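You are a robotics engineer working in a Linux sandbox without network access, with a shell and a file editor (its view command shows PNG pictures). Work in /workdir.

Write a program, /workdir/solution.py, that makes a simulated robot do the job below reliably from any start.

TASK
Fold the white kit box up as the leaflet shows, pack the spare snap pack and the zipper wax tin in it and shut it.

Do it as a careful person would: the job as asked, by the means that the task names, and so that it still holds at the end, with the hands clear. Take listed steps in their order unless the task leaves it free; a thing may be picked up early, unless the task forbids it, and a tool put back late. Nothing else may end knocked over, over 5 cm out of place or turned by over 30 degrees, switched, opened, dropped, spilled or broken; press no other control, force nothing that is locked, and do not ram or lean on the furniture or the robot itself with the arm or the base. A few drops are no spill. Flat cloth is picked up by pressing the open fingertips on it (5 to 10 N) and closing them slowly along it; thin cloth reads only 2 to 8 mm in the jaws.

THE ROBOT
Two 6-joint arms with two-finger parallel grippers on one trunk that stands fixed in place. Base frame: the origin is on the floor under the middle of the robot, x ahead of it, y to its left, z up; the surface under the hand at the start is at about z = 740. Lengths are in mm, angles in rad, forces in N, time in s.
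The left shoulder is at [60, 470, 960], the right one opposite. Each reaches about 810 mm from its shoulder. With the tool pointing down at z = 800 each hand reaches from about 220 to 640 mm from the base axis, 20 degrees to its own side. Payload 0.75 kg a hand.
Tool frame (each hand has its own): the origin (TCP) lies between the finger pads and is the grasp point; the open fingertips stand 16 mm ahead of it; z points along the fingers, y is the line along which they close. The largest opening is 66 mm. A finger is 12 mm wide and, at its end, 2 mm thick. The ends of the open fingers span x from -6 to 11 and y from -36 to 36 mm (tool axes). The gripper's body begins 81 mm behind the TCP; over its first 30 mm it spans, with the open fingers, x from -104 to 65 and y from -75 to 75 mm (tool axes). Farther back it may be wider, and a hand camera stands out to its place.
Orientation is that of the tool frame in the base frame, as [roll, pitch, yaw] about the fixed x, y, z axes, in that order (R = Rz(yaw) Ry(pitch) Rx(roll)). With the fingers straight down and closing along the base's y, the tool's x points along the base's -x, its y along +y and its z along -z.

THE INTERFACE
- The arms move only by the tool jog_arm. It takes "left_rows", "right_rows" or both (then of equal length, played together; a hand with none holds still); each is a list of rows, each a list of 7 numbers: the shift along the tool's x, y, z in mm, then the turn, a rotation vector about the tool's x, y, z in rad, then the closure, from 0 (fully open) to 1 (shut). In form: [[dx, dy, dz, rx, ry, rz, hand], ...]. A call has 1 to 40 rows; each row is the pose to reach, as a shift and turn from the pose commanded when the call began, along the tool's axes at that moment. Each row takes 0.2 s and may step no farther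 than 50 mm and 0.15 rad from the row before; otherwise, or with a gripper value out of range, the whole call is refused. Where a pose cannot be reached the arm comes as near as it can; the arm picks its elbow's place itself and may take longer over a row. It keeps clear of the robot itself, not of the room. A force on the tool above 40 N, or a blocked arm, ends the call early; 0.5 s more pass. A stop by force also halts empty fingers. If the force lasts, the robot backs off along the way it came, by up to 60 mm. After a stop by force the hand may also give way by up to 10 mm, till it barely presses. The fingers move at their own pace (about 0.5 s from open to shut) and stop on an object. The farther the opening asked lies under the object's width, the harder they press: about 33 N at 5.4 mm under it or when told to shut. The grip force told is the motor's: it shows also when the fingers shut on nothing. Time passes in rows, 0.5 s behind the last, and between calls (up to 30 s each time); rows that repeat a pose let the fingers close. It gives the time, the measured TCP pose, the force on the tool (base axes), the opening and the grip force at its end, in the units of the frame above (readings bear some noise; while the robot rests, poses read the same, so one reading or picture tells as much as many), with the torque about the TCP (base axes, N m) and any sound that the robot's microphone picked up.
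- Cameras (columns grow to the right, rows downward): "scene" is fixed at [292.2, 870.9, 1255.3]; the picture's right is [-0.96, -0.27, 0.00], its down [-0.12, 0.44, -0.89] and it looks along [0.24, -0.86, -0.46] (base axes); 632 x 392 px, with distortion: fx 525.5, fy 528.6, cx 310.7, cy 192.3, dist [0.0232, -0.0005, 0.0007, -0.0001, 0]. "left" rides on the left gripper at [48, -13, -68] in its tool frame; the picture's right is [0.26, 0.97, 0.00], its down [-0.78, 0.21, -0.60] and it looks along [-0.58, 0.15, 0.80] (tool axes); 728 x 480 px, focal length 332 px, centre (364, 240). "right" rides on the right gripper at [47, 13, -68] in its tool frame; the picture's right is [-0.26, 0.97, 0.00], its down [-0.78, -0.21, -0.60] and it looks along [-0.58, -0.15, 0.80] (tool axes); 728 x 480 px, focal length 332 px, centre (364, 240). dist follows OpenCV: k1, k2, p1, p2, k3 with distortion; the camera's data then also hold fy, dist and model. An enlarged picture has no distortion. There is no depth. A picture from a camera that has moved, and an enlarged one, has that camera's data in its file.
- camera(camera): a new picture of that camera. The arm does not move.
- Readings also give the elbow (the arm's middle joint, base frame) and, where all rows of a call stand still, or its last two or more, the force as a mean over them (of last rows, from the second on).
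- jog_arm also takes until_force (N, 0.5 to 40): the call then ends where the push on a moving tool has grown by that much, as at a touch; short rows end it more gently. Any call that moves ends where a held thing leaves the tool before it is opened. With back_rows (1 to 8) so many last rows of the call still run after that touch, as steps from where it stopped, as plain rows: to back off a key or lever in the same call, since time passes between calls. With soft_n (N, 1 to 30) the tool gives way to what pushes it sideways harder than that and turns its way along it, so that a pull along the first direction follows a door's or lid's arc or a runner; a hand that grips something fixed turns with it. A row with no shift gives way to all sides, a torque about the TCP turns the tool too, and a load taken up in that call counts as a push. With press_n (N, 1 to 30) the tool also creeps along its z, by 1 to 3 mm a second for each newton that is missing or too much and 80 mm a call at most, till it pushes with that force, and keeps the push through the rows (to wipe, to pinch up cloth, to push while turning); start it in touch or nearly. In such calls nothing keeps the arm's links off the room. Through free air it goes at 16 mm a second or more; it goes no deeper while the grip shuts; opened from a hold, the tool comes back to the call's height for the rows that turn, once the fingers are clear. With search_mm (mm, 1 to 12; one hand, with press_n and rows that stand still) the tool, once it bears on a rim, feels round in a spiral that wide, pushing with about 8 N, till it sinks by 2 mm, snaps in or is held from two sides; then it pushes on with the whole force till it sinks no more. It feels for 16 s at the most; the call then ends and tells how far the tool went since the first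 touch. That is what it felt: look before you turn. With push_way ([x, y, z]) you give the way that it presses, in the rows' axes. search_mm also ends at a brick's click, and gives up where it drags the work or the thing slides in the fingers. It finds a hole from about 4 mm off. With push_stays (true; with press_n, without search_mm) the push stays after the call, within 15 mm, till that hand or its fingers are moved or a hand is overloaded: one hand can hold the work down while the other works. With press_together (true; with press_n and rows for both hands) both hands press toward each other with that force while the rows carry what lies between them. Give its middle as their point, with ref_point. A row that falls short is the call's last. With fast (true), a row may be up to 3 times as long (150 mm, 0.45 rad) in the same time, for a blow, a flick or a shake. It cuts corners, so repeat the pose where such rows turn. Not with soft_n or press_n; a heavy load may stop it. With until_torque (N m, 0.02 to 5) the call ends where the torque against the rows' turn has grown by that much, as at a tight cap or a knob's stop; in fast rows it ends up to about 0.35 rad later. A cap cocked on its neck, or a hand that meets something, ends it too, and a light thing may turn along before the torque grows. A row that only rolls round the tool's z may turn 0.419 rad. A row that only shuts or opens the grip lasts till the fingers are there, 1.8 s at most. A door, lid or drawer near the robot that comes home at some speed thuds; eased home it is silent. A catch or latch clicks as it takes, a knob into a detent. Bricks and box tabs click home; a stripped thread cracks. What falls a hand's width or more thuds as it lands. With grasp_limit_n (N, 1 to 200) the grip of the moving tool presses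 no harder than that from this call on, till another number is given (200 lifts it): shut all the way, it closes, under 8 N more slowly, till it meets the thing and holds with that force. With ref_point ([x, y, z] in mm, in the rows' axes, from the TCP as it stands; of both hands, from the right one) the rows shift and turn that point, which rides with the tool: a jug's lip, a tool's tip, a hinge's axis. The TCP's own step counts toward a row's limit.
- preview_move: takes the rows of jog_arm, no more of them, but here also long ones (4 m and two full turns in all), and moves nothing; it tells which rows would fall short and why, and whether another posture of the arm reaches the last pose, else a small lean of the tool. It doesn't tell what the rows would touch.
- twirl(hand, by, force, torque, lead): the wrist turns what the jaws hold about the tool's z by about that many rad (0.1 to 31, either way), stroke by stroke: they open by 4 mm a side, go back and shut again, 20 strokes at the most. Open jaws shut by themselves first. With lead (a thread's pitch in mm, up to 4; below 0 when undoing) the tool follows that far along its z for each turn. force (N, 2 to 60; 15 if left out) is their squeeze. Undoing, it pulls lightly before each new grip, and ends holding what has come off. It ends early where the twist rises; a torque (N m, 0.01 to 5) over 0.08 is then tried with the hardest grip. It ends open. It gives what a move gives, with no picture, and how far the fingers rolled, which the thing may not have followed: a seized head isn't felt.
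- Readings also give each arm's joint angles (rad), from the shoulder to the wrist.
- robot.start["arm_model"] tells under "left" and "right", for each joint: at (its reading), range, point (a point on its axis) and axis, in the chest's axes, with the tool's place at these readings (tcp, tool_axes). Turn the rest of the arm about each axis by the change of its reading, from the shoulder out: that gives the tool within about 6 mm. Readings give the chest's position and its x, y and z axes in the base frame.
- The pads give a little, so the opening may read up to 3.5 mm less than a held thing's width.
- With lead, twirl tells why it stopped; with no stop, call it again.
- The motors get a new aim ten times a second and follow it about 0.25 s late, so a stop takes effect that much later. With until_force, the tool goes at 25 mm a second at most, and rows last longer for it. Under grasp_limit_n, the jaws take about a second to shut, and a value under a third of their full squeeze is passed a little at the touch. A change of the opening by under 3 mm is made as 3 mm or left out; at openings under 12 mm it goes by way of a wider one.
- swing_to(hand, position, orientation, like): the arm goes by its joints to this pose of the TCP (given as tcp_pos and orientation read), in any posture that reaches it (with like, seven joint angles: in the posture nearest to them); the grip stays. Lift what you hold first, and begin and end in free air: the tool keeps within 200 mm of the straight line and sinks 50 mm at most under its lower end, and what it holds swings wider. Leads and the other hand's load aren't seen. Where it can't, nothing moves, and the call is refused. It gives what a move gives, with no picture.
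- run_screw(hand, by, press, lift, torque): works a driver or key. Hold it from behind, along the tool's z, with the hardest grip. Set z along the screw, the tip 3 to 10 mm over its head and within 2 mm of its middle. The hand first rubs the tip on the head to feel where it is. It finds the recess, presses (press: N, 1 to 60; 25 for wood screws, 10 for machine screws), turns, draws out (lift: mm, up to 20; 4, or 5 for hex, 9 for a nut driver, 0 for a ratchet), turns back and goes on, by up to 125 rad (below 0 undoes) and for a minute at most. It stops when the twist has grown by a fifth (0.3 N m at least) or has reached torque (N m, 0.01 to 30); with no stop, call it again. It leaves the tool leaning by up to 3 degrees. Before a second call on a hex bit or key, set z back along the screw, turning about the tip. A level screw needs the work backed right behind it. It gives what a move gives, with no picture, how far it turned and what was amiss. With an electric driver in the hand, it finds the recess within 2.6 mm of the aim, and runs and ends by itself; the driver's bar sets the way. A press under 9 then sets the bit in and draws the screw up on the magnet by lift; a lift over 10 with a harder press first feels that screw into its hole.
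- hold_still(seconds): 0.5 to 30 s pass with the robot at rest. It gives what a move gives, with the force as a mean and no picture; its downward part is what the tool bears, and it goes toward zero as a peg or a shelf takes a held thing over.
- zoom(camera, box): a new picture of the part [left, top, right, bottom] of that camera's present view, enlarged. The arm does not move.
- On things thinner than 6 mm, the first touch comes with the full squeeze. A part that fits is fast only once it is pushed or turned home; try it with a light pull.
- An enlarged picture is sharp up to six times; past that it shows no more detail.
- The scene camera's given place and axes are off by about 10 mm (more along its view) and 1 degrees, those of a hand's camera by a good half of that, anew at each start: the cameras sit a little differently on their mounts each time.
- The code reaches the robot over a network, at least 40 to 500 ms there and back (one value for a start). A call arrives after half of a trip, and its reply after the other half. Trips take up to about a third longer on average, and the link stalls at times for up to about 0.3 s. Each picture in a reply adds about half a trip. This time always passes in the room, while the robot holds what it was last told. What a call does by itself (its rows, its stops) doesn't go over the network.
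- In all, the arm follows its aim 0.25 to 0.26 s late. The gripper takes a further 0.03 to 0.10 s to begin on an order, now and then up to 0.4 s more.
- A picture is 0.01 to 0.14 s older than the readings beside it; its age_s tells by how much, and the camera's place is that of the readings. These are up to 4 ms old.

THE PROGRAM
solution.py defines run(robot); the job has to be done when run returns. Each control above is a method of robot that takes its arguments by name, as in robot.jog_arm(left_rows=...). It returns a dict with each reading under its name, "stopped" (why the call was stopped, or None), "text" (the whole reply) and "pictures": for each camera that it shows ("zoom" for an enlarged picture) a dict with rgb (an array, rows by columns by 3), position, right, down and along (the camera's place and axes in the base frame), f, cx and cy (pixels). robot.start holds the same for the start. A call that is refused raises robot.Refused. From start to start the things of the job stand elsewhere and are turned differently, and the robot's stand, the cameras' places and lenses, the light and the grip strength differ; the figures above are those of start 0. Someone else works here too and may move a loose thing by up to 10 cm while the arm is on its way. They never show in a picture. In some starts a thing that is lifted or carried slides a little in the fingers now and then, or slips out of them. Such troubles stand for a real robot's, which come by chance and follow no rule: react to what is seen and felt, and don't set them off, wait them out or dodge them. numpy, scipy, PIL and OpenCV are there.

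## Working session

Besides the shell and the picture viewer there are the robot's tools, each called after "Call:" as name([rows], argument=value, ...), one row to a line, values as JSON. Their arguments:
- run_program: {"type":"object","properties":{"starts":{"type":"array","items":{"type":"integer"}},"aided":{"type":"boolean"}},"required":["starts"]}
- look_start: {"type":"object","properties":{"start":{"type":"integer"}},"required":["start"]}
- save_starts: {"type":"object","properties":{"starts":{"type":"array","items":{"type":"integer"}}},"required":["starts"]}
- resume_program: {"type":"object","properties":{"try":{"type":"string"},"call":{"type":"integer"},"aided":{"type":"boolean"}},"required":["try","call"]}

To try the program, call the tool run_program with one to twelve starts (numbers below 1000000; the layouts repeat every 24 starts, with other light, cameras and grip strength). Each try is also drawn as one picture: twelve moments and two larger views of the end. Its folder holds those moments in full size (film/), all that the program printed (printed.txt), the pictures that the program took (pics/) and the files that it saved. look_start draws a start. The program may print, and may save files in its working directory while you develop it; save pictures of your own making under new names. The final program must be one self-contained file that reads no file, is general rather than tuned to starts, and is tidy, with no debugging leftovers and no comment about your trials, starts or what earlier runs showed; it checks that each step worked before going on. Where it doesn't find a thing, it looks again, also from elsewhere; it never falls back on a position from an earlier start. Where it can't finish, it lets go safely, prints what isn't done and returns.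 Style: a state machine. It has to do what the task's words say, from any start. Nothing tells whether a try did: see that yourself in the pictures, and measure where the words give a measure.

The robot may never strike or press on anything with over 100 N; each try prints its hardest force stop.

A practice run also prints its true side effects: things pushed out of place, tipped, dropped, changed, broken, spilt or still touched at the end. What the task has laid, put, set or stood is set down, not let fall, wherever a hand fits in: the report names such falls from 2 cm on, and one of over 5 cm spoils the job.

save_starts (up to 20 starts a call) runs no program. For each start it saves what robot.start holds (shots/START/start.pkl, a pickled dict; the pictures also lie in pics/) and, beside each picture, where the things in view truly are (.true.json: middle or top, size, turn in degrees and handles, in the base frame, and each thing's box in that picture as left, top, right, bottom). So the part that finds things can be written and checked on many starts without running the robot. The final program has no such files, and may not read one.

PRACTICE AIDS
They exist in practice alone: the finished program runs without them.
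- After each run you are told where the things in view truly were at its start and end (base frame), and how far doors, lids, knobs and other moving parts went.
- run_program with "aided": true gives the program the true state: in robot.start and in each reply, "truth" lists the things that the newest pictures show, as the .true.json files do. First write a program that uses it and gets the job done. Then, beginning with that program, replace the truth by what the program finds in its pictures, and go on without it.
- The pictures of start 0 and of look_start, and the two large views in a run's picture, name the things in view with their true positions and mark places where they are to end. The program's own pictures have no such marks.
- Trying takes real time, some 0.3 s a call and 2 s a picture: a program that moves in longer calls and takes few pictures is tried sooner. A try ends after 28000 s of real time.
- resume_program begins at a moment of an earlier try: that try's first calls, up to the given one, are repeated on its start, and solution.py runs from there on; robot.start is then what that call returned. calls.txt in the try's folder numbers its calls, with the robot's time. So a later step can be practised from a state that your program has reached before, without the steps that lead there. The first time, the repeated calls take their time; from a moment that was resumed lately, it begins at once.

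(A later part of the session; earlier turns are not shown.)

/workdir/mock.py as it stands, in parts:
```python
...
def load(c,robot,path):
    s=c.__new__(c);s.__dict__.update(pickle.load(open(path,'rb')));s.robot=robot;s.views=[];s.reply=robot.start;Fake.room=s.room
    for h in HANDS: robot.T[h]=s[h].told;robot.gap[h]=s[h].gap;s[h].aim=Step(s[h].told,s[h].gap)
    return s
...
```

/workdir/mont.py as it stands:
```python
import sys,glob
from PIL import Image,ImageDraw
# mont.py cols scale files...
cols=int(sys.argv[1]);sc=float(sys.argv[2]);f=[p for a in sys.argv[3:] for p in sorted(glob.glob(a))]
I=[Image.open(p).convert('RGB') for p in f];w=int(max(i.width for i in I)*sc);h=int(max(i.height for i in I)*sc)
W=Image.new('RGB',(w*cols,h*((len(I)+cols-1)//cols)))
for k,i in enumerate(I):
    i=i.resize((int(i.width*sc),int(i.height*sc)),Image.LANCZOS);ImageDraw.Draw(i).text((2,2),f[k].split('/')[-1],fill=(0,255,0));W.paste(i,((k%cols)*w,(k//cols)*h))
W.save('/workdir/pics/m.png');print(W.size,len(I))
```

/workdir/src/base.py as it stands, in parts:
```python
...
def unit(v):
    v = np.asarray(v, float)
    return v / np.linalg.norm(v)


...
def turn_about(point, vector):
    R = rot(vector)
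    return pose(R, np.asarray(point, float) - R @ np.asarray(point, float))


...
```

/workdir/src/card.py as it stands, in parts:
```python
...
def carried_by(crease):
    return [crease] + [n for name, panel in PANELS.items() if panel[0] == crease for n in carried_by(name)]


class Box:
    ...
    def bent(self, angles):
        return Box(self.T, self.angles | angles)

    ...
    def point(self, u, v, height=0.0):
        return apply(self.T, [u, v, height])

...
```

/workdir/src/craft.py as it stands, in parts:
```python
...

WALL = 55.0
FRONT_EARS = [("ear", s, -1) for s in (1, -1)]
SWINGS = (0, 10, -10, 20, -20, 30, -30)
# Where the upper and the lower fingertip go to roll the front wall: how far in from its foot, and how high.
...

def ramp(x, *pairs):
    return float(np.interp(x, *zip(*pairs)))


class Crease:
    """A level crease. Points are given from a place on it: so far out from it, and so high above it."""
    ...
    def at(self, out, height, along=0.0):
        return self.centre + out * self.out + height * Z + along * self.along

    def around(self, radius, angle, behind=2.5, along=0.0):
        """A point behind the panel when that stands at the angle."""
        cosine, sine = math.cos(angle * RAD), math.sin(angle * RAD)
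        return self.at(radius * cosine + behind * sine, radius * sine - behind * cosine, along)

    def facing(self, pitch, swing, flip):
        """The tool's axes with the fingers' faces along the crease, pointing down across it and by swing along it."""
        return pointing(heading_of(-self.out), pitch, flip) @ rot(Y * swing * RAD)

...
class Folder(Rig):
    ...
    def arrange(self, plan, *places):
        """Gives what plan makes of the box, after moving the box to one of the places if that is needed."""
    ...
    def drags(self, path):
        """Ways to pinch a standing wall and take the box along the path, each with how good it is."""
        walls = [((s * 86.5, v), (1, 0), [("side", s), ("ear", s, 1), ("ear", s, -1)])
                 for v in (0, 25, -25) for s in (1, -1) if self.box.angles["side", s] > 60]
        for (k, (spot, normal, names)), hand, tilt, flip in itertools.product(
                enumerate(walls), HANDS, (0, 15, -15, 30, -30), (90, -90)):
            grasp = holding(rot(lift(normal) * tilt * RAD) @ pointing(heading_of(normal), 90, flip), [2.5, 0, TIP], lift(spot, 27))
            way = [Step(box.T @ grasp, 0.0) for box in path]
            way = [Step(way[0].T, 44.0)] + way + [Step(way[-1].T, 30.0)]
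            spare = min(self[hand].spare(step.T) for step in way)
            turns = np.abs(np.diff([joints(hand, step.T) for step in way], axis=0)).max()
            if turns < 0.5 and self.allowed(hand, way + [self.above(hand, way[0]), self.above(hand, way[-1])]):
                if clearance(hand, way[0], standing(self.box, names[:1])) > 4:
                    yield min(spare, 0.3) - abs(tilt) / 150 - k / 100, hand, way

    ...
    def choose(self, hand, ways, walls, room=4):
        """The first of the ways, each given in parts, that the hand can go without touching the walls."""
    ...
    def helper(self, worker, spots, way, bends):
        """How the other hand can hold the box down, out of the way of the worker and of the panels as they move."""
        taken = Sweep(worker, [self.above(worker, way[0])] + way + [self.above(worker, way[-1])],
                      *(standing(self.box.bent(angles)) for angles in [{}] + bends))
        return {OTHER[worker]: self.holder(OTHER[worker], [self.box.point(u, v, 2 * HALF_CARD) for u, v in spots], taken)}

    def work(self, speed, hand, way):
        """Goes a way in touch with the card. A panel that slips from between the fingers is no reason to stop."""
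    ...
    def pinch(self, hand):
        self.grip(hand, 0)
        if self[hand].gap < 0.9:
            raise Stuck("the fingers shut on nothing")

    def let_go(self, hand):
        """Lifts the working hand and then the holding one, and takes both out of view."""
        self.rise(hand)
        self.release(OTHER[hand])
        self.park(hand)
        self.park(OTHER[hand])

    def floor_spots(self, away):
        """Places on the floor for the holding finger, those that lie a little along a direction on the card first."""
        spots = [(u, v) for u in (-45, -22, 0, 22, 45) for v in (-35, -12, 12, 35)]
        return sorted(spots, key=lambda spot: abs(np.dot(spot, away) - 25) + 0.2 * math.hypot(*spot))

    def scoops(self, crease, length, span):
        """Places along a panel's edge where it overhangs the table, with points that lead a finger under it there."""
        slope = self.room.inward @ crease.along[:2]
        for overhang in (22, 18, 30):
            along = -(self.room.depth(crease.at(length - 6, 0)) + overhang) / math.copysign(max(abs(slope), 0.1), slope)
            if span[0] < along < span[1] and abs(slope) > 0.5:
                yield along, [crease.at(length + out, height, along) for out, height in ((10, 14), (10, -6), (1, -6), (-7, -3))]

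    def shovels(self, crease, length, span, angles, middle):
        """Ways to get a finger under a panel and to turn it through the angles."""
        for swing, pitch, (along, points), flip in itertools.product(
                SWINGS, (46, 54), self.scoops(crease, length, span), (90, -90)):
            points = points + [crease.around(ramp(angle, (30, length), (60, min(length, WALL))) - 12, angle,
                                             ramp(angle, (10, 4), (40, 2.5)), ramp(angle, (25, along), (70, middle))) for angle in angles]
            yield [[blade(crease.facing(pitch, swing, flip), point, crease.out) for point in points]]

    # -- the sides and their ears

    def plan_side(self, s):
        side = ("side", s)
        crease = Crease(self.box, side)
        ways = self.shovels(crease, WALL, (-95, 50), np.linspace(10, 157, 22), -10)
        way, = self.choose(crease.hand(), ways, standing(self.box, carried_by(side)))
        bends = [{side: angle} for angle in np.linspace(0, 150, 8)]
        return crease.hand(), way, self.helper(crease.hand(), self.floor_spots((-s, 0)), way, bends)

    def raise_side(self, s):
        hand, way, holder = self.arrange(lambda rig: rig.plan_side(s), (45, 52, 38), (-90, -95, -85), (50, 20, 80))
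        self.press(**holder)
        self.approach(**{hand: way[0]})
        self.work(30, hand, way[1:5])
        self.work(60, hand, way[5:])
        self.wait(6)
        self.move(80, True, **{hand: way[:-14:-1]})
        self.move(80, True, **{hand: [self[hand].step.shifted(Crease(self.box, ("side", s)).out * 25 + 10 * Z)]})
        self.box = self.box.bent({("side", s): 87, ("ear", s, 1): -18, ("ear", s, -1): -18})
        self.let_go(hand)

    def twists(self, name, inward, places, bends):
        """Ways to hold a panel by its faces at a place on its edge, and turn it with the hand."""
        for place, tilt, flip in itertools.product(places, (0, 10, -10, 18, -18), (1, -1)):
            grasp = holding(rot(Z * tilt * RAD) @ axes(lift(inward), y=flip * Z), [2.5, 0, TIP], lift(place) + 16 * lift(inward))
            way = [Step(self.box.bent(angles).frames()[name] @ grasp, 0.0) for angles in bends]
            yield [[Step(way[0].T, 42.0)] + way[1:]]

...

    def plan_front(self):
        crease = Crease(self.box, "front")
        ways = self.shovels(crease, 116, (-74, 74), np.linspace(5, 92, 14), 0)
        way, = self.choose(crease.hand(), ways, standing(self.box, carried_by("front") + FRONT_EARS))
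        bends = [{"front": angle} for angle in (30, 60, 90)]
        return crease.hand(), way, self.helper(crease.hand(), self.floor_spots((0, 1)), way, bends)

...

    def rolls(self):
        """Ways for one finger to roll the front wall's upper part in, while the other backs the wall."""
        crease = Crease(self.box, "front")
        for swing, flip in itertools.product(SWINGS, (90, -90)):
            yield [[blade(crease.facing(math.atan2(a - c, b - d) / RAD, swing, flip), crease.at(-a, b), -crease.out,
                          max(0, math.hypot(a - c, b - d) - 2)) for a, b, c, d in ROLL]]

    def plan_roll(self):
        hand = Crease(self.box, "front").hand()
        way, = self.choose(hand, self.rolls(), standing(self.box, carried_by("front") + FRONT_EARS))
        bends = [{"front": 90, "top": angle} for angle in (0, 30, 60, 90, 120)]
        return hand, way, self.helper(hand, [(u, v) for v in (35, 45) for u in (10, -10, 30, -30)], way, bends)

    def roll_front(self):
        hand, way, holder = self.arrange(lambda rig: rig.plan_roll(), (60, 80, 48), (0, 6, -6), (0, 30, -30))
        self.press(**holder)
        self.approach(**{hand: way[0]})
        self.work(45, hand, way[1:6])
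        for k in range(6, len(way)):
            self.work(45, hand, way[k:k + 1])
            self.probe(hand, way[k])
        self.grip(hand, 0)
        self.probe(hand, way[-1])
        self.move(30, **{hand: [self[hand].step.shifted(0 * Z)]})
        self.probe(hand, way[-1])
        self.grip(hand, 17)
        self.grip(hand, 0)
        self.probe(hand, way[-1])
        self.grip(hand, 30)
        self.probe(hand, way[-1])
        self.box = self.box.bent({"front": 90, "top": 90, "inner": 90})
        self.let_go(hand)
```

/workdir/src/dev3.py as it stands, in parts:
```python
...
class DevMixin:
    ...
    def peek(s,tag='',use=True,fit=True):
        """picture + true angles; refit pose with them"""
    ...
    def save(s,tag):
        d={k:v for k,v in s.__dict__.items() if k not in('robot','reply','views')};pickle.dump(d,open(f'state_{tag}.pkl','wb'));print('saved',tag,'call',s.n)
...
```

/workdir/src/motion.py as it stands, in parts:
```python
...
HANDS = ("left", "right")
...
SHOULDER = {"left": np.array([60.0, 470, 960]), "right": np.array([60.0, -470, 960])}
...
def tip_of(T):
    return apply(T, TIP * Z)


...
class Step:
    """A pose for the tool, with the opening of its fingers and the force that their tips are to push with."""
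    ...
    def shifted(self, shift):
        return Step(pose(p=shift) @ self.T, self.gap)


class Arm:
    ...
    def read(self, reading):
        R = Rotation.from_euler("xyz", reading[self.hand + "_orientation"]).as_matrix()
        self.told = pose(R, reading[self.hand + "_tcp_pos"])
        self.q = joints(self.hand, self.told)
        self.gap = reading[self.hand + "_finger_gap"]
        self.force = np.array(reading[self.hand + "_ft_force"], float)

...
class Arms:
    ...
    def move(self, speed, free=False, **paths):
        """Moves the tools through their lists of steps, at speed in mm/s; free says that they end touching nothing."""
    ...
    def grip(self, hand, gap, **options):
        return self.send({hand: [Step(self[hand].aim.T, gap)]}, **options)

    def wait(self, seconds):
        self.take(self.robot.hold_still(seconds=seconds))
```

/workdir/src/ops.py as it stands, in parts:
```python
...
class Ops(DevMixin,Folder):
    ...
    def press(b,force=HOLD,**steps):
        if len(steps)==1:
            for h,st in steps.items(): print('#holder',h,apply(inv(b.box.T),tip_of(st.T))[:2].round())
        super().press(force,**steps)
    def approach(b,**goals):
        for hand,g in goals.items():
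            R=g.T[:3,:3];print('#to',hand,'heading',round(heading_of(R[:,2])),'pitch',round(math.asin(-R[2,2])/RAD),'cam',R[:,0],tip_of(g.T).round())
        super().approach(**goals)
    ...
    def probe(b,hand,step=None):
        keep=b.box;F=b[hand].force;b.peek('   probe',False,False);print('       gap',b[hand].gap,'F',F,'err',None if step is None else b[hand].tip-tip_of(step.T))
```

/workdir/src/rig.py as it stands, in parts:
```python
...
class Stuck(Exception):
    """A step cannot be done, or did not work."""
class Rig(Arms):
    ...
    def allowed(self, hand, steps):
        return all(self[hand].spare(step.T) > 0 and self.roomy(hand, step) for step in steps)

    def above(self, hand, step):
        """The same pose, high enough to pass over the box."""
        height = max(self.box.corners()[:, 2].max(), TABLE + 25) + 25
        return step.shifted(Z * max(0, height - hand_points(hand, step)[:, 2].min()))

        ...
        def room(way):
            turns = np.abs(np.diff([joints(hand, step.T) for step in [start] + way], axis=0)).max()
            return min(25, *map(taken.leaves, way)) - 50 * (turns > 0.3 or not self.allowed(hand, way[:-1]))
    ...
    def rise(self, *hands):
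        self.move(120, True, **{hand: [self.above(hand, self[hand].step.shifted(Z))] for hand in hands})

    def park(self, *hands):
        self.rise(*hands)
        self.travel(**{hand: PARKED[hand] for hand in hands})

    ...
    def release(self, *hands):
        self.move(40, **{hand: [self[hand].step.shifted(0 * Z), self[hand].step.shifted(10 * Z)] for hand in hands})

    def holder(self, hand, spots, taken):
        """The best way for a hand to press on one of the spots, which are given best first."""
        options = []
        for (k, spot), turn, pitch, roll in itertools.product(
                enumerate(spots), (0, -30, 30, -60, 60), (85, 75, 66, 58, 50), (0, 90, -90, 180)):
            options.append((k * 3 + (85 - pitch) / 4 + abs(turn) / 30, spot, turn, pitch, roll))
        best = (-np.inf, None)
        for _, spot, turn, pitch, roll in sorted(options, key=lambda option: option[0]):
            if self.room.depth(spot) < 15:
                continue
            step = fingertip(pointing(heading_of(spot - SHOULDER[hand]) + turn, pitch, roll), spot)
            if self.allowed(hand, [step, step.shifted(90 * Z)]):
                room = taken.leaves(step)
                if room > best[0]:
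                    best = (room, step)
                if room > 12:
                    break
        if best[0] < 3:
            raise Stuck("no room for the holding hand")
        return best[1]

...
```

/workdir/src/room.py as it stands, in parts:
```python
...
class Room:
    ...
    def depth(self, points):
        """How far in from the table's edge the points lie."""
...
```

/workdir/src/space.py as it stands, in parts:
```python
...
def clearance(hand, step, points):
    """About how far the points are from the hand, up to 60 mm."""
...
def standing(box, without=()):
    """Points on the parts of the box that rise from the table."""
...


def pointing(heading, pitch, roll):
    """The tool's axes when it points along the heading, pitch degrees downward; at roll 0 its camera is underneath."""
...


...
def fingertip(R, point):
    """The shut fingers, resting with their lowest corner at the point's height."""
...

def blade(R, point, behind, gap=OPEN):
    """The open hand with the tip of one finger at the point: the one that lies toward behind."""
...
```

Call:
resume_program(try="048_start15", call=226, aided=true)

```text
start 15: the program ran to its end; ended at 535 s after 30 calls; force stops 0; side effects: wj kit box is still touched; picture: runs/050_start15/film.png
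truly, at the start (base frame, mm): white kit box middle [457.0, 19.0, 741.0], turned 12.0 degrees; spare snap pack middle [515.0, -270.0, 749.0], turned -14.0 degrees; white kit box inside top [457.0, 21.0, 743.0], turned 12.0 degrees; zipper wax tin middle [335.0, -247.0, 749.0], turned 66.0 degrees; white kit box left back ear middle [326.0, 86.0, 741.0], turned to 0.0 degrees (shut 90.0, open 0.0); white kit box left side middle [345.0, -4.0, 741.0], turned to 0.0 degrees (shut 90.0, open 0.0); white kit box left lid wing middle [318.0, 180.0, 741.0], turned to 0.0 degrees (shut 90.0, open 0.0); white kit box left front ear middle [365.0, -95.0, 741.0], turned to -0.0 degrees (shut 90.0, open 0.0); white kit box back wall middle [437.0, 112.0, 741.0], turned to -0.0 degrees (shut 90.0, open 0.0); white kit box lid middle [419.0, 199.0, 741.0], turned to 0.0 degrees (shut 90.0, open 0.0); white kit box front wall middle [476.0, -73.0, 741.0], turned to -0.0 degrees (shut 90.0, open 0.0); white kit box wall top middle [483.0, -103.0, 741.0], turned to -0.0 degrees (shut 90.0, open 0.0); white kit box inner wall middle [489.0, -133.0, 741.0], turned to -0.0 degrees (shut 90.0, open 0.0); white kit box lid flap middle [401.0, 281.0, 741.0], turned to 0.0 degrees (shut 90.0, open 0.0); white kit box right back ear middle [549.0, 134.0, 741.0], turned to 0.0 degrees (shut 90.0, open 0.0); white kit box right side middle [569.0, 43.0, 741.0], turned to 0.0 degrees (shut 90.0, open 0.0)
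truly, at the end (base frame, mm): white kit box middle [311.0, -8.0, 741.0], turned -3.0 degrees; spare snap pack middle [515.0, -270.0, 749.0], turned -14.0 degrees; white kit box inside top [311.0, -6.0, 743.0], turned -3.0 degrees; zipper wax tin middle [335.0, -247.0, 749.0], turned 66.0 degrees; white kit box inner wall middle [308.0, -67.0, 771.0], turned to 102.3 degrees (shut 90.0, open 0.0); white kit box front wall middle [308.0, -74.0, 769.0], turned to 89.6 degrees (shut 90.0, open 0.0); white kit box wall top middle [308.0, -71.0, 797.0], turned to 76.8 degrees (shut 90.0, open 0.0); white kit box back wall middle [316.0, 86.0, 742.0], turned to 0.0 degrees (shut 90.0, open 0.0); white kit box left back ear middle [257.0, 57.0, 770.0], turned to 92.7 degrees (shut 90.0, open 0.0); white kit box left front ear middle [250.0, -68.0, 770.0], turned to 89.6 degrees (shut 90.0, open 0.0); white kit box right back ear middle [372.0, 51.0, 770.0], turned to 93.1 degrees (shut 90.0, open 0.0); white kit box left side middle [224.0, -3.0, 769.0], turned to 88.7 degrees (shut 90.0, open 0.0); white kit box right side middle [398.0, -12.0, 769.0], turned to 88.7 degrees (shut 90.0, open 0.0); white kit box lid middle [321.0, 175.0, 742.0], turned to -0.1 degrees (shut 90.0, open 0.0); white kit box left lid wing middle [219.0, 184.0, 742.0], turned to 0.1 degrees (shut 90.0, open 0.0); white kit box right lid wing middle [423.0, 173.0, 742.0], turned to 0.1 degrees (shut 90.0, open 0.0)
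truly, parts that move: white kit box left back ear turns from 90 (shut) to 0 (open) degrees: 0 at the start, 0 to 92.7 on the way, 92.7 at the end; white kit box left side turns from 90 (shut) to 0 (open) degrees: 0 at the start, 0 to 90.2 on the way, 88.7 at the end; white kit box left lid wing turns from 90 (shut) to 0 (open) degrees: 0 at the start, 0 to 0.1 on the way, 0.1 at the end; white kit box left front ear turns from 90 (shut) to 0 (open) degrees: -0 at the start, -0 to 91.3 on the way, 89.6 at the end; white kit box back wall turns from 90 (shut) to 0 (open) degrees: -0 at the start, -0 to 0.1 on the way, 0 at the end; white kit box lid turns from 90 (shut) to 0 (open) degrees: 0 at the start, -0.1 to 0 on the way, -0.1 at the end; white kit box front wall turns from 90 (shut) to 0 (open) degrees: -0 at the start, -0 to 90.3 on the way, 89.6 at the end; white kit box wall top turns from 90 (shut) to 0 (open) degrees: -0 at the start, -0 to 97.1 on the way, 76.8 at the end
[314.7 -12.4 740. ] -1.8749874966547184 {'name': 'white kit box', 'centre': [314.0, -12.0, 742.0], 'size': [173.0, 133.0, 3.0], 'yaw': -1.0, 'tilt': 0, 'foot_top_z': [740.0, 743.0]}
#holder left [-11.  43.]
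#to left heading -121 pitch 50 cam [-0.4 -0.7  0.6] [305.  31. 755.]
#to right heading 88 pitch 37 cam [-1.  0. -0.] [ 312. -176.  781.]
saved P call 238
   probe #240 t=523 front=89 top=96 inner=65 s-=90 e--=90 e-+=93 s+=90 e+-=90 e++=93  tilt 0
       gap 20.6 F [-2.5 -3.8  5.3] err [-4.   6.   6.7]
tilt 4 pitch 84.63557532487711 [ 0.   0.1 -1. ] [0.15, -0.05, -0.07]
   probe #242 t=525 front=89 top=79 inner=90 s-=90 e--=90 e-+=93 s+=90 e+-=90 e++=93  tilt 0
       gap 15.4 F [ 7.2  8.7 -5.8] err [-5.8  3.6  7.6]
tilt 8 pitch 81.02692515647001 [ 0.   0.2 -1. ] [-0.37, -0.06, -0.05]
   probe #244 t=527 front=90 top=70 inner=104 s-=90 e--=90 e-+=93 s+=90 e+-=90 e++=93  tilt 0
       gap 11.9 F [ 7.3  6.4 -4.3] err [-5.8  2.2  7.9]
tilt 12 pitch 77.25163655161975 [ 0.   0.2 -1. ] [-1.35, 0.13, -0.06]
   probe #246 t=528 front=90 top=68 inner=108 s-=90 e--=90 e-+=93 s+=90 e+-=90 e++=93  tilt 0
       gap 12.5 F [ 7.2  7.6 -3.2] err [-5.7  2.4  8.3]
tilt 0 pitch 89.4570145781239 [ 0.  0. -1.] [-0.01, -0.11, -0.19]
   probe #248 t=530 front=90 top=76 inner=104 s-=90 e--=90 e-+=93 s+=89 e+-=90 e++=93  tilt 0
       gap 8.4 F [ -4.  -13.5   5.6] err [-7.1  1.   6.7]
tilt 12 pitch 77.4959695921095 [ 0.   0.2 -1. ] [-1.68, 0.06, -0.21]
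   probe #250 t=532 front=90 top=69 inner=107 s-=90 e--=90 e-+=93 s+=89 e+-=90 e++=93  tilt 0
       gap 12.5 F [ 7.   9.1 -2. ] err [-7.1  2.7  7.1]
tilt 0 pitch 89.55666807064347 [ 0.  0. -1.] [0.01, 0.25, -0.17]
   probe #252 t=533 front=90 top=77 inner=104 s-=89 e--=90 e-+=93 s+=89 e+-=90 e++=93  tilt 0
       gap 8.4 F [ -5.6 -14.6   6.1] err [-8.2  1.   5.9]
   probe #256 t=535 front=90 top=77 inner=102 s-=89 e--=90 e-+=93 s+=89 e+-=90 e++=93  tilt 0
       gap 30.2 F [-2.7 -6.5  1.8] err [-10.2   5.3   5.9]
```

```bash
cd /workdir; python mont.py 2 0.9 $(ls runs/050_start15/pics/*.png | tail -4)
```

```text
(1310, 864) 4
```

View /workdir/pics/m.png

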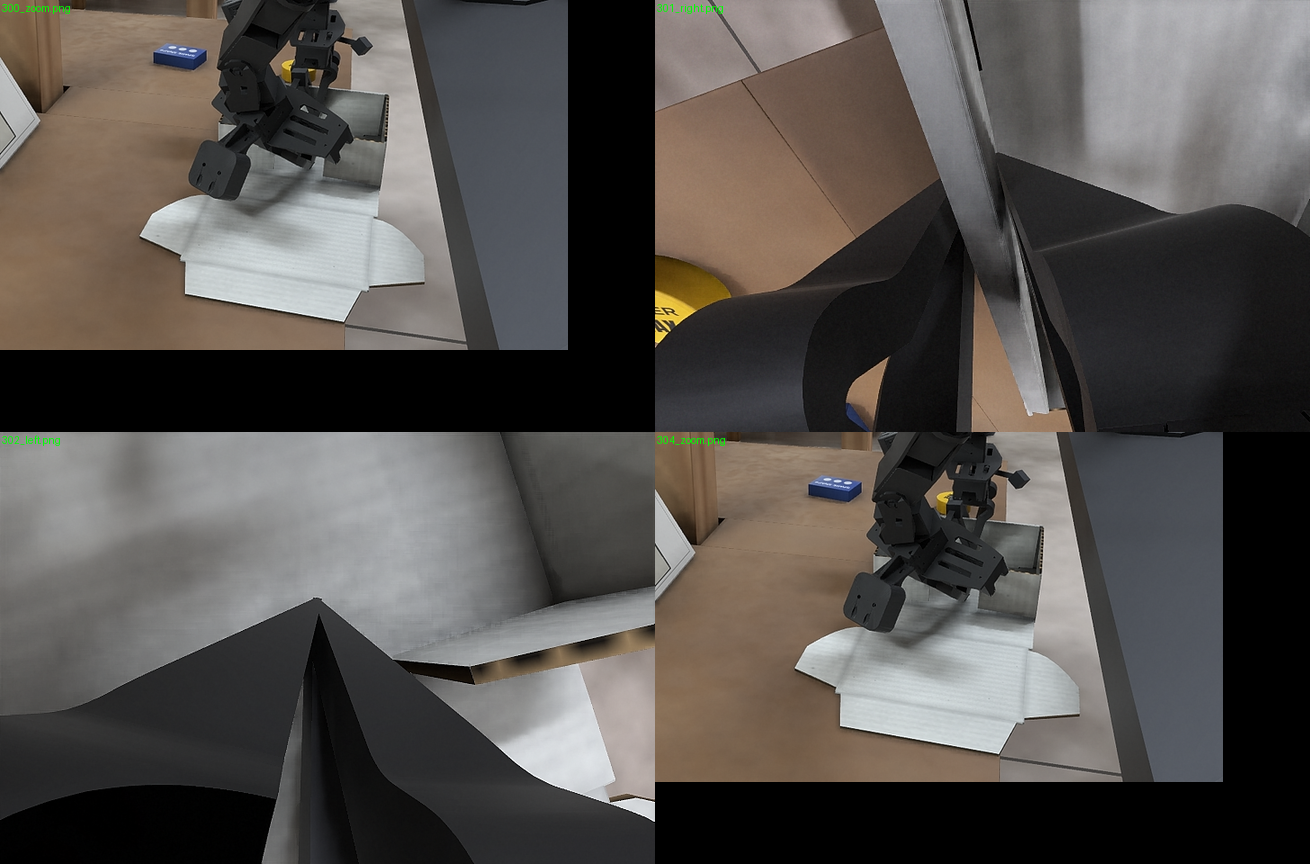

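```bash
cd /workdir; cat > solution.py <<'E'
import sys; sys.path.insert(0,'/workdir/src')
from ops import *
def run(robot):
    b=Ops.load(robot,'/workdir/runs/050_start15/state_P.pkl')
    hand='right';way=b.way
    b.grip(hand,0)
    cr=Crease(b.box,'front');s0=b[hand].step
    def tilt(a):
        p=tip_of(s0.T)+cr.out*9
        return Step(turn_about(p,-cr.axis*a*RAD)@s0.T,0.)
    for a in ((9,1),(-4,)):
        b.work(30,hand,[tilt(k) for k in a]);print('tilt',a,b.reply.get(hand+'_torque'));b.probe(hand,way[-1])
    b.grip(hand,30);b.probe(hand,way[-1])
    b.box=b.box.bent({"front": 90, "top": 90, "inner": 90})
    b.rise(hand)
    b.release('left');b.park('left');b.peek()
    st=fingertip(pointing(0,90,0),b.box.point(0,-62.5,58))
    if not b.allowed(hand,[st]): print('not allowed')
    b.press(12,**{hand:st});b.probe(hand,st)
    b.move(30,**{hand:[Step(st.T,0.,-22*Z)]});b.probe(hand,st)
    b.wait(5);print(b.reply.get('text'))
    b.release(hand);b.park(hand);b.peek();b.save('R')
E
python mock.py 15 | grep -v probe | tail -4
```

```text
#holder right [  2. -62.]
#to right heading 0 pitch 90 cam [-1.  0. -0.] [315. -75. 808.]
15 ok 24 calls 30 s; cpu 1
```

Call:
resume_program(try="050_start15", call=238, aided=true)

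```text
start 15: the program ran to its end; ended at 559 s after 26 calls; force stops 0; side effects: none; picture: runs/051_start15/film.png
truly, at the start (base frame, mm): white kit box middle [457.0, 19.0, 741.0], turned 12.0 degrees; spare snap pack middle [515.0, -270.0, 749.0], turned -14.0 degrees; white kit box inside top [457.0, 21.0, 743.0], turned 12.0 degrees; zipper wax tin middle [335.0, -247.0, 749.0], turned 66.0 degrees; white kit box left back ear middle [326.0, 86.0, 741.0], turned to 0.0 degrees (shut 90.0, open 0.0); white kit box left side middle [345.0, -4.0, 741.0], turned to 0.0 degrees (shut 90.0, open 0.0); white kit box left lid wing middle [318.0, 180.0, 741.0], turned to 0.0 degrees (shut 90.0, open 0.0); white kit box left front ear middle [365.0, -95.0, 741.0], turned to -0.0 degrees (shut 90.0, open 0.0); white kit box back wall middle [437.0, 112.0, 741.0], turned to -0.0 degrees (shut 90.0, open 0.0); white kit box lid middle [419.0, 199.0, 741.0], turned to 0.0 degrees (shut 90.0, open 0.0); white kit box front wall middle [476.0, -73.0, 741.0], turned to -0.0 degrees (shut 90.0, open 0.0); white kit box wall top middle [483.0, -103.0, 741.0], turned to -0.0 degrees (shut 90.0, open 0.0); white kit box inner wall middle [489.0, -133.0, 741.0], turned to -0.0 degrees (shut 90.0, open 0.0); white kit box lid flap middle [401.0, 281.0, 741.0], turned to 0.0 degrees (shut 90.0, open 0.0); white kit box right back ear middle [549.0, 134.0, 741.0], turned to 0.0 degrees (shut 90.0, open 0.0); white kit box right side middle [569.0, 43.0, 741.0], turned to 0.0 degrees (shut 90.0, open 0.0)
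truly, at the end (base frame, mm): white kit box middle [315.0, -4.0, 742.0], turned -2.0 degrees; spare snap pack middle [515.0, -270.0, 749.0], turned -14.0 degrees; white kit box inside top [315.0, -3.0, 743.0], turned -2.0 degrees; zipper wax tin middle [335.0, -247.0, 749.0], turned 66.0 degrees; white kit box wall top middle [312.0, -68.0, 796.0], turned to 93.7 degrees (shut 90.0, open 0.0); white kit box lid flap middle [324.0, 263.0, 742.0], turned to 0.2 degrees (shut 90.0, open 0.0); white kit box lid middle [321.0, 179.0, 741.0], turned to 0.3 degrees (shut 90.0, open 0.0); white kit box front wall middle [312.0, -71.0, 769.0], turned to 89.5 degrees (shut 90.0, open 0.0); white kit box right front ear middle [370.0, -70.0, 769.0], turned to 89.6 degrees (shut 90.0, open 0.0); white kit box inner wall middle [313.0, -64.0, 769.0], turned to 85.6 degrees (shut 90.0, open 0.0); white kit box left lid wing middle [219.0, 185.0, 742.0], turned to 0.1 degrees (shut 90.0, open 0.0); white kit box right lid wing middle [424.0, 178.0, 742.0], turned to 0.1 degrees (shut 90.0, open 0.0); white kit box left front ear middle [255.0, -66.0, 769.0], turned to 89.6 degrees (shut 90.0, open 0.0); white kit box left back ear middle [260.0, 59.0, 769.0], turned to 92.7 degrees (shut 90.0, open 0.0); white kit box right back ear middle [374.0, 55.0, 769.0], turned to 93.1 degrees (shut 90.0, open 0.0); white kit box back wall middle [318.0, 90.0, 742.0], turned to -0.4 degrees (shut 90.0, open 0.0)
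truly, parts that move: white kit box left back ear turns from 90 (shut) to 0 (open) degrees: 0 at the start, 0 to 92.7 on the way, 92.7 at the end; white kit box left side turns from 90 (shut) to 0 (open) degrees: 0 at the start, 0 to 90.2 on the way, 89.6 at the end; white kit box left lid wing turns from 90 (shut) to 0 (open) degrees: 0 at the start, 0 to 0.1 on the way, 0.1 at the end; white kit box left front ear turns from 90 (shut) to 0 (open) degrees: -0 at the start, -0 to 91.3 on the way, 89.6 at the end; white kit box back wall turns from 90 (shut) to 0 (open) degrees: -0 at the start, -0.9 to 0.1 on the way, -0.4 at the end; white kit box lid turns from 90 (shut) to 0 (open) degrees: 0 at the start, -0.1 to 0.3 on the way, 0.3 at the end; white kit box front wall turns from 90 (shut) to 0 (open) degrees: -0 at the start, -0 to 90.4 on the way, 89.5 at the end; white kit box wall top turns from 90 (shut) to 0 (open) degrees: -0 at the start, -0 to 97.1 on the way, 93.7 at the end
tilt (9, 1) [0.32, -0.09, -0.08]
   probe #241 t=525 front=90 top=69 inner=109 s-=90 e--=90 e-+=93 s+=88 e+-=90 e++=93  tilt 0
       gap 11.3 F [ -2.9 -13.5   4.1] err [-5.4  2.4  7.5]
tilt (-4,) [0.39, 0.05, -0.01]
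   probe #243 t=526 front=90 top=77 inner=103 s-=90 e--=90 e-+=93 s+=89 e+-=90 e++=93  tilt 0
       gap 8.4 F [ -2.6 -12.9   4.1] err [-5.3  0.7  6.9]
   probe #245 t=528 front=90 top=78 inner=101 s-=90 e--=90 e-+=93 s+=89 e+-=90 e++=93  tilt 0
       gap 30.4 F [0.1 0.6 0.6] err [-5.3  0.8  6.9]
 #250 t=539 front=90 top=78 inner=101 s-=90 e--=90 e-+=93 s+=89 e+-=90 e++=93 moved [ 1.8  8.8 -0.9] fit 0.73 tilt 0
#holder right [  2. -62.]
#to right heading 0 pitch 90 cam [-1.  0. -0.] [316. -66. 808.]
  ! 256 ['heard: click, click']
   probe #257 t=545 front=90 top=84 inner=95 s-=90 e--=90 e-+=93 s+=89 e+-=90 e++=93  tilt 0
       gap 0.0 F [ 3.7  5.5 15.8] err [0.5 1.7 0. ]
   probe #259 t=547 front=90 top=92 inner=87 s-=90 e--=90 e-+=93 s+=89 e+-=90 e++=93  tilt 2
       gap 0.0 F [ 6.7  9.4 25.5] err [ 0.4  0.2 -0.8]
time_s: 552.4
left_tcp_pos: [319.5, 226.9, 998.3]
left_orientation: [-3.039, 0.149, 2.529]
left_ft_force: [3.6, -2.7, -0.8]
left_mean force: [3.45, -2.76, -0.38]
left_torque: [-0.01, 0.06, 0.01]
left_finger_gap: 65.5
left_finger_force: 0.1
left_joint angles: [0.703, -0.091, 0.0, 1.894, 0.096, 1.183, 0.052]
left_elbow: [85.0, 449.1, 1263.9]
right_tcp_pos: [315.1, -64.1, 812.9]
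right_orientation: [3.126, -0.002, -3.136]
right_ft_force: [3.7, 1.6, 23.6]
right_mean force: [3.12, 1.92, 22.5]
right_torque: [0.12, -0.03, -0.08]
right_finger_gap: 0.0
right_finger_force: 25.8
right_joint angles: [1.005, 0.616, 0.0, 1.51, 0.012, 1.005, 0.993]
right_elbow: [178.9, -283.0, 1170.8]
chest position: [0.0, 0.1, 960.0]
chest axes: [[1.0, 0.0, 0.0002], [0.0, 1.0, -0.0001], [-0.0002, 0.0001, 1.0]]
 #264 t=558 front=90 top=94 inner=86 s-=90 e--=90 e-+=93 s+=90 e+-=90 e++=93 moved [-1.1 -1.5  0.1] fit 0.78 tilt 0
saved R call 264
```

```bash
cd /workdir
python - <<'E'
s=open('src/craft.py').read()
def rep(a,b,c=1):
    global s
    assert s.count(a)>=1,a
    s=s.replace(a,b)
def cut(a,b,new):
    global s
    i=s.index(a);j=s.index(b,i) if b else len(s)
    s=s[:i]+new+s[j:]
rep('''WALL = 55.0
''','''WALL = 55.0
SET = 0.6
''')
cut('    def scoops(','    def twists(','''    def scoops(self, crease, length, span):
        """Places along a panel's edge where it overhangs the table, with points that lead a finger under it there."""
        slope = self.room.inward @ crease.along[:2]
        for overhang in (22, 18, 30):
            along = -(self.room.depth(crease.at(length - 6, 0)) + overhang) / math.copysign(max(abs(slope), 0.1), slope)
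            if span[0] < along < span[1] and abs(slope) > 0.5:
                yield along, [crease.at(length + out, height, along) for out, height in ((10, 14), (10, -6), (1, -6), (-7, -3))]

    # -- turning a panel up with one finger

    def shovels(self, name, top):
        """Ways for a finger to get behind a panel, to turn it up to an angle, and to let it spring back."""
        crease, now = Crease(self.box, name), self.box.angles[name]
        length, span, middle = REACH[kind(name)]
        starts = list(self.scoops(crease, length, span)) if now < 25 else [(middle, [])]
        angles = np.linspace(8 if now < 25 else now - 20, top, round(top / 7))
        for swing, pitch, (along, entry), flip in itertools.product(SWINGS, (46, 54), starts, (90, -90)):
            arc = [crease.around(ramp(angle, (30, length), (60, min(length, WALL))) - 12, angle,
                                 ramp(angle, (10, 4), (40, 2.5)), ramp(angle, (25, along), (70, middle))) for angle in angles]
            back = [point for point, angle in zip(arc, angles) if angle > min(SET * (top - 10) - 18, 70)][::-1]
            parts = entry or arc[:1], arc, back + [back[-1] + 25 * crease.out + 10 * Z]
            yield [[blade(crease.facing(pitch, swing, flip), point, crease.out) for point in part] for part in parts]

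    def plan_lift(self, name, top):
        hand = Crease(self.box, name).hand()
        parts = self.choose(hand, self.shovels(name, top), standing(self.box, carried_by(name) + FRONT_EARS * (name == "front")))
        bends = [{name: angle} for angle in np.linspace(0, top, 8)]
        return hand, parts, self.helper(hand, holding_spots(name), sum(parts, []), bends)

    def turn_up(self, name, top, seconds):
        """Bends a panel to an angle and keeps it there for a while, so that the crease sets."""
        hand, (entry, arc, back), holder = self.arrange(lambda rig: rig.plan_lift(name, top), *STATIONS[kind(name)])
        self.press(**holder)
        self.approach(**{hand: entry[0]})
        self.work(30, hand, entry[1:] + arc[:1])
        self.work(60, hand, arc[1:])
        self.wait(seconds)
        self.probe(hand, arc[-1])
        self.move(80, True, **{hand: back})
        self.box = self.box.bent({name: SET * (top - 10)})
        self.let_go(hand)

    # -- the ears

''')
cut('    def floor_spots(','    def scoops(','')
cut('    def plan_front(','    def rolls(','')
rep('''def ramp(x''','''# For a finger that turns a panel up: the panel's length, where along its crease it may be taken, and where it is pushed.
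REACH = {"side": (WALL, (-95, 50), -10), "front": (116, (-74, 74), 0), "wing": (47.3, (184, 214), 196),
         "flap": (45.8, (-61, 61), -10), "back": (178.2, (-76, 76), 0)}
# Where the box may lie for a step: how deep on the table, how turned against the edge, and how far to the left.
STATIONS = {"side": ((45, 52, 38), (-90, -95, -85), (50, 20, 80)), "front": ((46, 40, 52), (0, 6, -6), (0, 30, -30)),
            "wing": ((180, 186, 174), (90, 95, 85), (0, 30, -30)), "flap": ((122, 116, 104, 92), (20, 16, 12), (-50, -20, -80))}


def kind(name):
    return name if isinstance(name, str) else name[0]


def holding_spots(name):
    """Where a finger may hold the card down while the panel is turned up, the best places first."""
    if name == "flap":
        return [(u, v) for v in (172, 160) for u in (35, 15, 52)]
    if kind(name) == "wing":
        return [(-name[1] * u, v) for u in (10, 30, 50) for v in (160, 148)]
    away = (0, 1) if name == "front" else (-name[1], 0)
    spots = itertools.product((-45, -22, 0, 22, 45), (-35, -12, 12, 35))
    return sorted(spots, key=lambda spot: abs(np.dot(spot, away) - 25) + 0.2 * math.hypot(*spot))


def ramp(x''')
cut('    def roll_front(',None,'''    def roll_front(self):
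        """Rolls the wall in and pinches it. Rocking the hand back then lifts the tabs over the floor into their slots."""
        hand, way, holder = self.arrange(lambda rig: rig.plan_roll(), (60, 80, 48), (0, 6, -6), (0, 30, -30))
        crease = Crease(self.box, "front")
        self.press(**holder)
        self.approach(**{hand: way[0]})
        self.work(45, hand, way[1:])
        self.pinch(hand)
        held = self[hand].now
        for _ in range(3):
            self.work(30, hand, [Step(turn_about(tip_of(held) + 9 * crease.out, crease.axis * turn * RAD) @ held, 0.0)
                                 for turn in (-9, 3)])
            self.probe(hand)
            if self[hand].gap < 10:
                break
        self.grip(hand, 30)
        self.box = self.box.bent({"front": 90, "top": 80, "inner": 100})
        self.let_go(hand)

    def presser(self, spots, height):
        """A hand and a pose for it to press on one of the spots of the box from above."""
        for spot, pitch, hand, turn in itertools.product(spots, (90, 80, 70), HANDS, (0, 180, 90, -90)):
            point = self.box.point(*spot, height)
            lean = rot(np.cross(unit(point - SHOULDER[hand]), Z) * (90 - pitch) * RAD)
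            step = fingertip(lean @ pointing(self.box.yaw + turn, 90, 0), point)
            if self.allowed(hand, [step, step.shifted(50 * Z)]) and clearance(hand, step.shifted(8 * Z), standing(self.box)) > 4:
                return {hand: step}
        raise Stuck("no hand can press there")

    def lock_tabs(self):
        goal = self.presser([(0, -62.5)], WALL + 3)
        self.press(14, **goal)
        self.release(*goal)
        self.box = self.box.bent({"top": 92, "inner": 88})
        self.park(*goal)
''')
rep('''                 for v in (0, 25, -25) for s in (1, -1) if self.box.angles["side", s] > 60]
''','''                 for v in (0, 25, -25) for s in (1, -1) if self.box.angles["side", s] > 60]
        if self.box.angles["inner"] > 80:
            walls = [((u, -63.3), (0, 1), ["front"]) for u in (0, 35, -35)] + walls
''')
rep('''standing(self.box, names[:1])) > 4''','''standing(self.box, names)) > 4''')
rep('''[("side", s), ("ear", s, 1), ("ear", s, -1)])''','''[("side", s)])''')
rep('''(0, 1), ["front"])''','''(0, 1), carried_by("front") + FRONT_EARS)''')
open('src/craft.py','w').write(s)
E
cat > solution.py <<'E'
import sys; sys.path.insert(0,'/workdir/src')
from ops import *
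def run(robot):
    b=Ops.load(robot,'/workdir/runs/051_start15/state_R.pkl')
    for s in (-1,1): b.turn_up(('wing',s),168,5);b.peek()
    b.save('W')
    b.turn_up('flap',125,2);b.peek();b.save('L')
E
python mock.py 15 | grep -v probe | tail -24; cat mock.py
```

```text
#carry [441.7   0. ] 90
#to left heading -93 pitch 75 cam [ 0.   1.  -0.3] [403.  13. 768.]
#holder left [  4. 160.]
#to left heading -94 pitch 50 cam [ 0.1  0.8 -0.6] [281.   4. 758.]
#to right heading 104 pitch 45 cam [-1.  -0.1  0.1] [ 242. -115.  778.]
#holder right [ -5. 151.]
#to right heading 123 pitch 50 cam [ 0.4 -0.6 -0.6] [290.  -5. 758.]
#to left heading -104 pitch 45 cam [-1.   0.1  0.1] [242. 115. 778.]
#carry [383.7 -50. ] 20
#to right heading 90 pitch 90 cam [-1.  0. -0.] [419. -86. 767.]
#holder right [ 36. 163.]
#to right heading 93 pitch 66 cam [-0.   0.9  0.4] [362. 115. 754.]
#to left heading -98 pitch 43 cam [-1.  -0.1  0.2] [245. 193. 778.]
WARN call 65 {'hands': np.float64(0.0)} ['<module>', 'run', 'turn_up', 'work', 'move']
15 ok 75 calls 156 s; cpu 4
"""kinematic dry run: python mock.py start   (pictures are those of the start; Dev.mock=True; calibrate is skipped)"""
import sys,pickle,json,glob,runpy,copy; sys.path.insert(0,'/workdir/src')
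from dev3 import *
import dev3,rig
class Refused(Exception):pass
class Fake:
    Refused=Refused
    def __init__(s,n):
        d=pickle.load(open(f'/workdir/shots/{n}/start.pkl','rb'));s.pics=d['pictures']
        s.truth=json.load(open(glob.glob(f'/workdir/shots/{n}/pics/*scene*.true.json')[0]))['things']
        s.T={h:pose(Rotation.from_euler('xyz',d[h+'_orientation']).as_matrix(),d[h+'_tcp_pos']) for h in HANDS};s.gap={h:66. for h in HANDS};s.t=0;s.n=0
        s.start=dict(s.rep(),pictures=s.pics)
    def rep(s):
        r=dict(time_s=s.t,stopped=None,text='',truth=s.truth,pictures={})
        for h in HANDS:
            r.update({h+'_tcp_pos':s.T[h][:3,3].tolist(),h+'_orientation':Rotation.from_matrix(s.T[h][:3,:3]).as_euler('xyz').tolist(),h+'_finger_gap':max(s.gap[h],1.8),h+'_ft_force':[0,0,0],h+'_finger_force':0})
        return r
    def jog_arm(s,left_rows=None,right_rows=None,**k):
        rows={h:r for h,r in zip(HANDS,(left_rows,right_rows)) if r};T0=dict(s.T);s.n+=1;warn={}
        N=len(next(iter(rows.values())));assert 1<=N<=40
        for i in range(N):
            for h,r in rows.items():
                T=T0[h]@pose(rot(r[i][3:6]),r[i][:3]);D=inv(s.T[h])@T;assert 0<=r[i][6]<=1
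                assert np.linalg.norm(D[:3,3])<=50 and np.linalg.norm(rotvec(D[:3,:3]))<=.15
                q0=joints(h,s.T[h]);s.T[h]=T;s.gap[h]=66*(1-r[i][6]);q=joints(h,T)
                if (q<JOINT_LOW).any() or (q>JOINT_HIGH).any() or np.abs(forward(h,q)-T).max()>.5 or np.abs(q-q0).max()>.6: warn[h+' limit']=q.round(2).tolist()
                if q[4]<.12: warn[h+' singular']=q.round(2).tolist()
                p=hand_points(h,Step(T,s.gap[h]))
                if ((p[:,0]<182)&(p[:,2]<836)).any(): warn[h+' stand']=1
                if hasattr(Fake,'room') and Fake.room.depth(p).max()>Fake.room.back: warn[h+' back']=round(Fake.room.depth(p).max()-Fake.room.back)
            g=clearance('left',Step(s.T['left'],s.gap['left']),hand_points('right',Step(s.T['right'],s.gap['right'])))
            if g<warn.get('hands',5): warn['hands']=round(g,1)
        s.t+=N*.2+.5
        key=tuple(sorted(warn))
        if warn and key!=getattr(s,'last',None):
            import traceback;print('WARN call',s.n,warn,[f.name for f in traceback.extract_stack()[-7:-2]])
        if warn or s.n>getattr(s,'lastn',0)+3: s.last=key
        if warn: s.lastn=s.n
        return s.rep()
    def hold_still(s,seconds): s.t+=seconds;s.n+=1;return s.rep()
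    def camera(s,camera): s.n+=1;return dict(stopped=None,text='taken',truth=s.truth,pictures={camera:s.pics[camera]})
    def zoom(s,camera,box): s.n+=1;return dict(stopped=None,text='taken',truth=s.truth,pictures={'zoom':s.pics[camera]})
import motion;motion.trailing=lambda h,T:(np.zeros(6),np.zeros(6));motion.STIFFNESS=motion.STIFFNESS*1e6
DevMixin.mock=True;DevMixin.save=lambda s,t:None
def load(c,robot,path):
    s=c.__new__(c);s.__dict__.update(pickle.load(open(path,'rb')));s.robot=robot;s.views=[];s.reply=robot.start;Fake.room=s.room
    for h in HANDS: robot.T[h]=s[h].told;robot.gap[h]=s[h].gap;s[h].aim=Step(s[h].told,s[h].gap)
    return s
DevMixin.load=classmethod(load)
import builtins;P=builtins.print
builtins.print=lambda *x,**k:P(*x,**k) if 'file' in k or '-v' in sys.argv or (x and str(x[0]).startswith(('WARN','#'))) else None
for n in [int(a) for a in sys.argv[1:] if a!='-v'] or [20]:
    def calibrate(s):
        s.scene=View(s.robot.start['pictures']['scene'],'scene');s.calibration=Calibration(s.scene);s.calibration.misfits=0
        s.box=Box(pickle.load(open('/workdir/scenes.pkl','rb'))[n][1]);s.room=Fake.room=pickle.load(open('/workdir/rooms.pkl','rb'))[n];s.park(*HANDS)
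        for h in HANDS:
            for st in s.viewpoints(h,4): s.travel(**{h:st})
            s.park(h)
    Rig.calibrate=calibrate
    F=Fake(n);t=time.time()
    try: runpy.run_path('/workdir/solution.py')['run'](F);P(n,'ok',F.n,'calls',round(F.t),'s; cpu',round(time.time()-t))
    except Stuck as e: P(n,'STUCK',e)
```

```bash
cd /workdir; sed -i 's/"flap": (45.8, (-61, 61), -10)/"flap": (45.8, (-61, 61), -30)/; s/for v in (172, 160) for u in (35, 15, 52)/for v in (168, 156) for u in (35, 50, 20)/' src/craft.py; sed -i 's/if best\[0\] < 3:/if best[0] < 6:/' src/rig.py; python mock.py 15 | grep -v probe | tail -5
```

```text
#to right heading 90 pitch 90 cam [-1.  0. -0.] [419. -86. 767.]
#holder right [ 36. 159.]
#to right heading 92 pitch 66 cam [-0.   0.9  0.4] [363. 111. 754.]
#to left heading -98 pitch 43 cam [-1.  -0.1  0.2] [245. 193. 778.]
15 ok 75 calls 156 s; cpu 4
```

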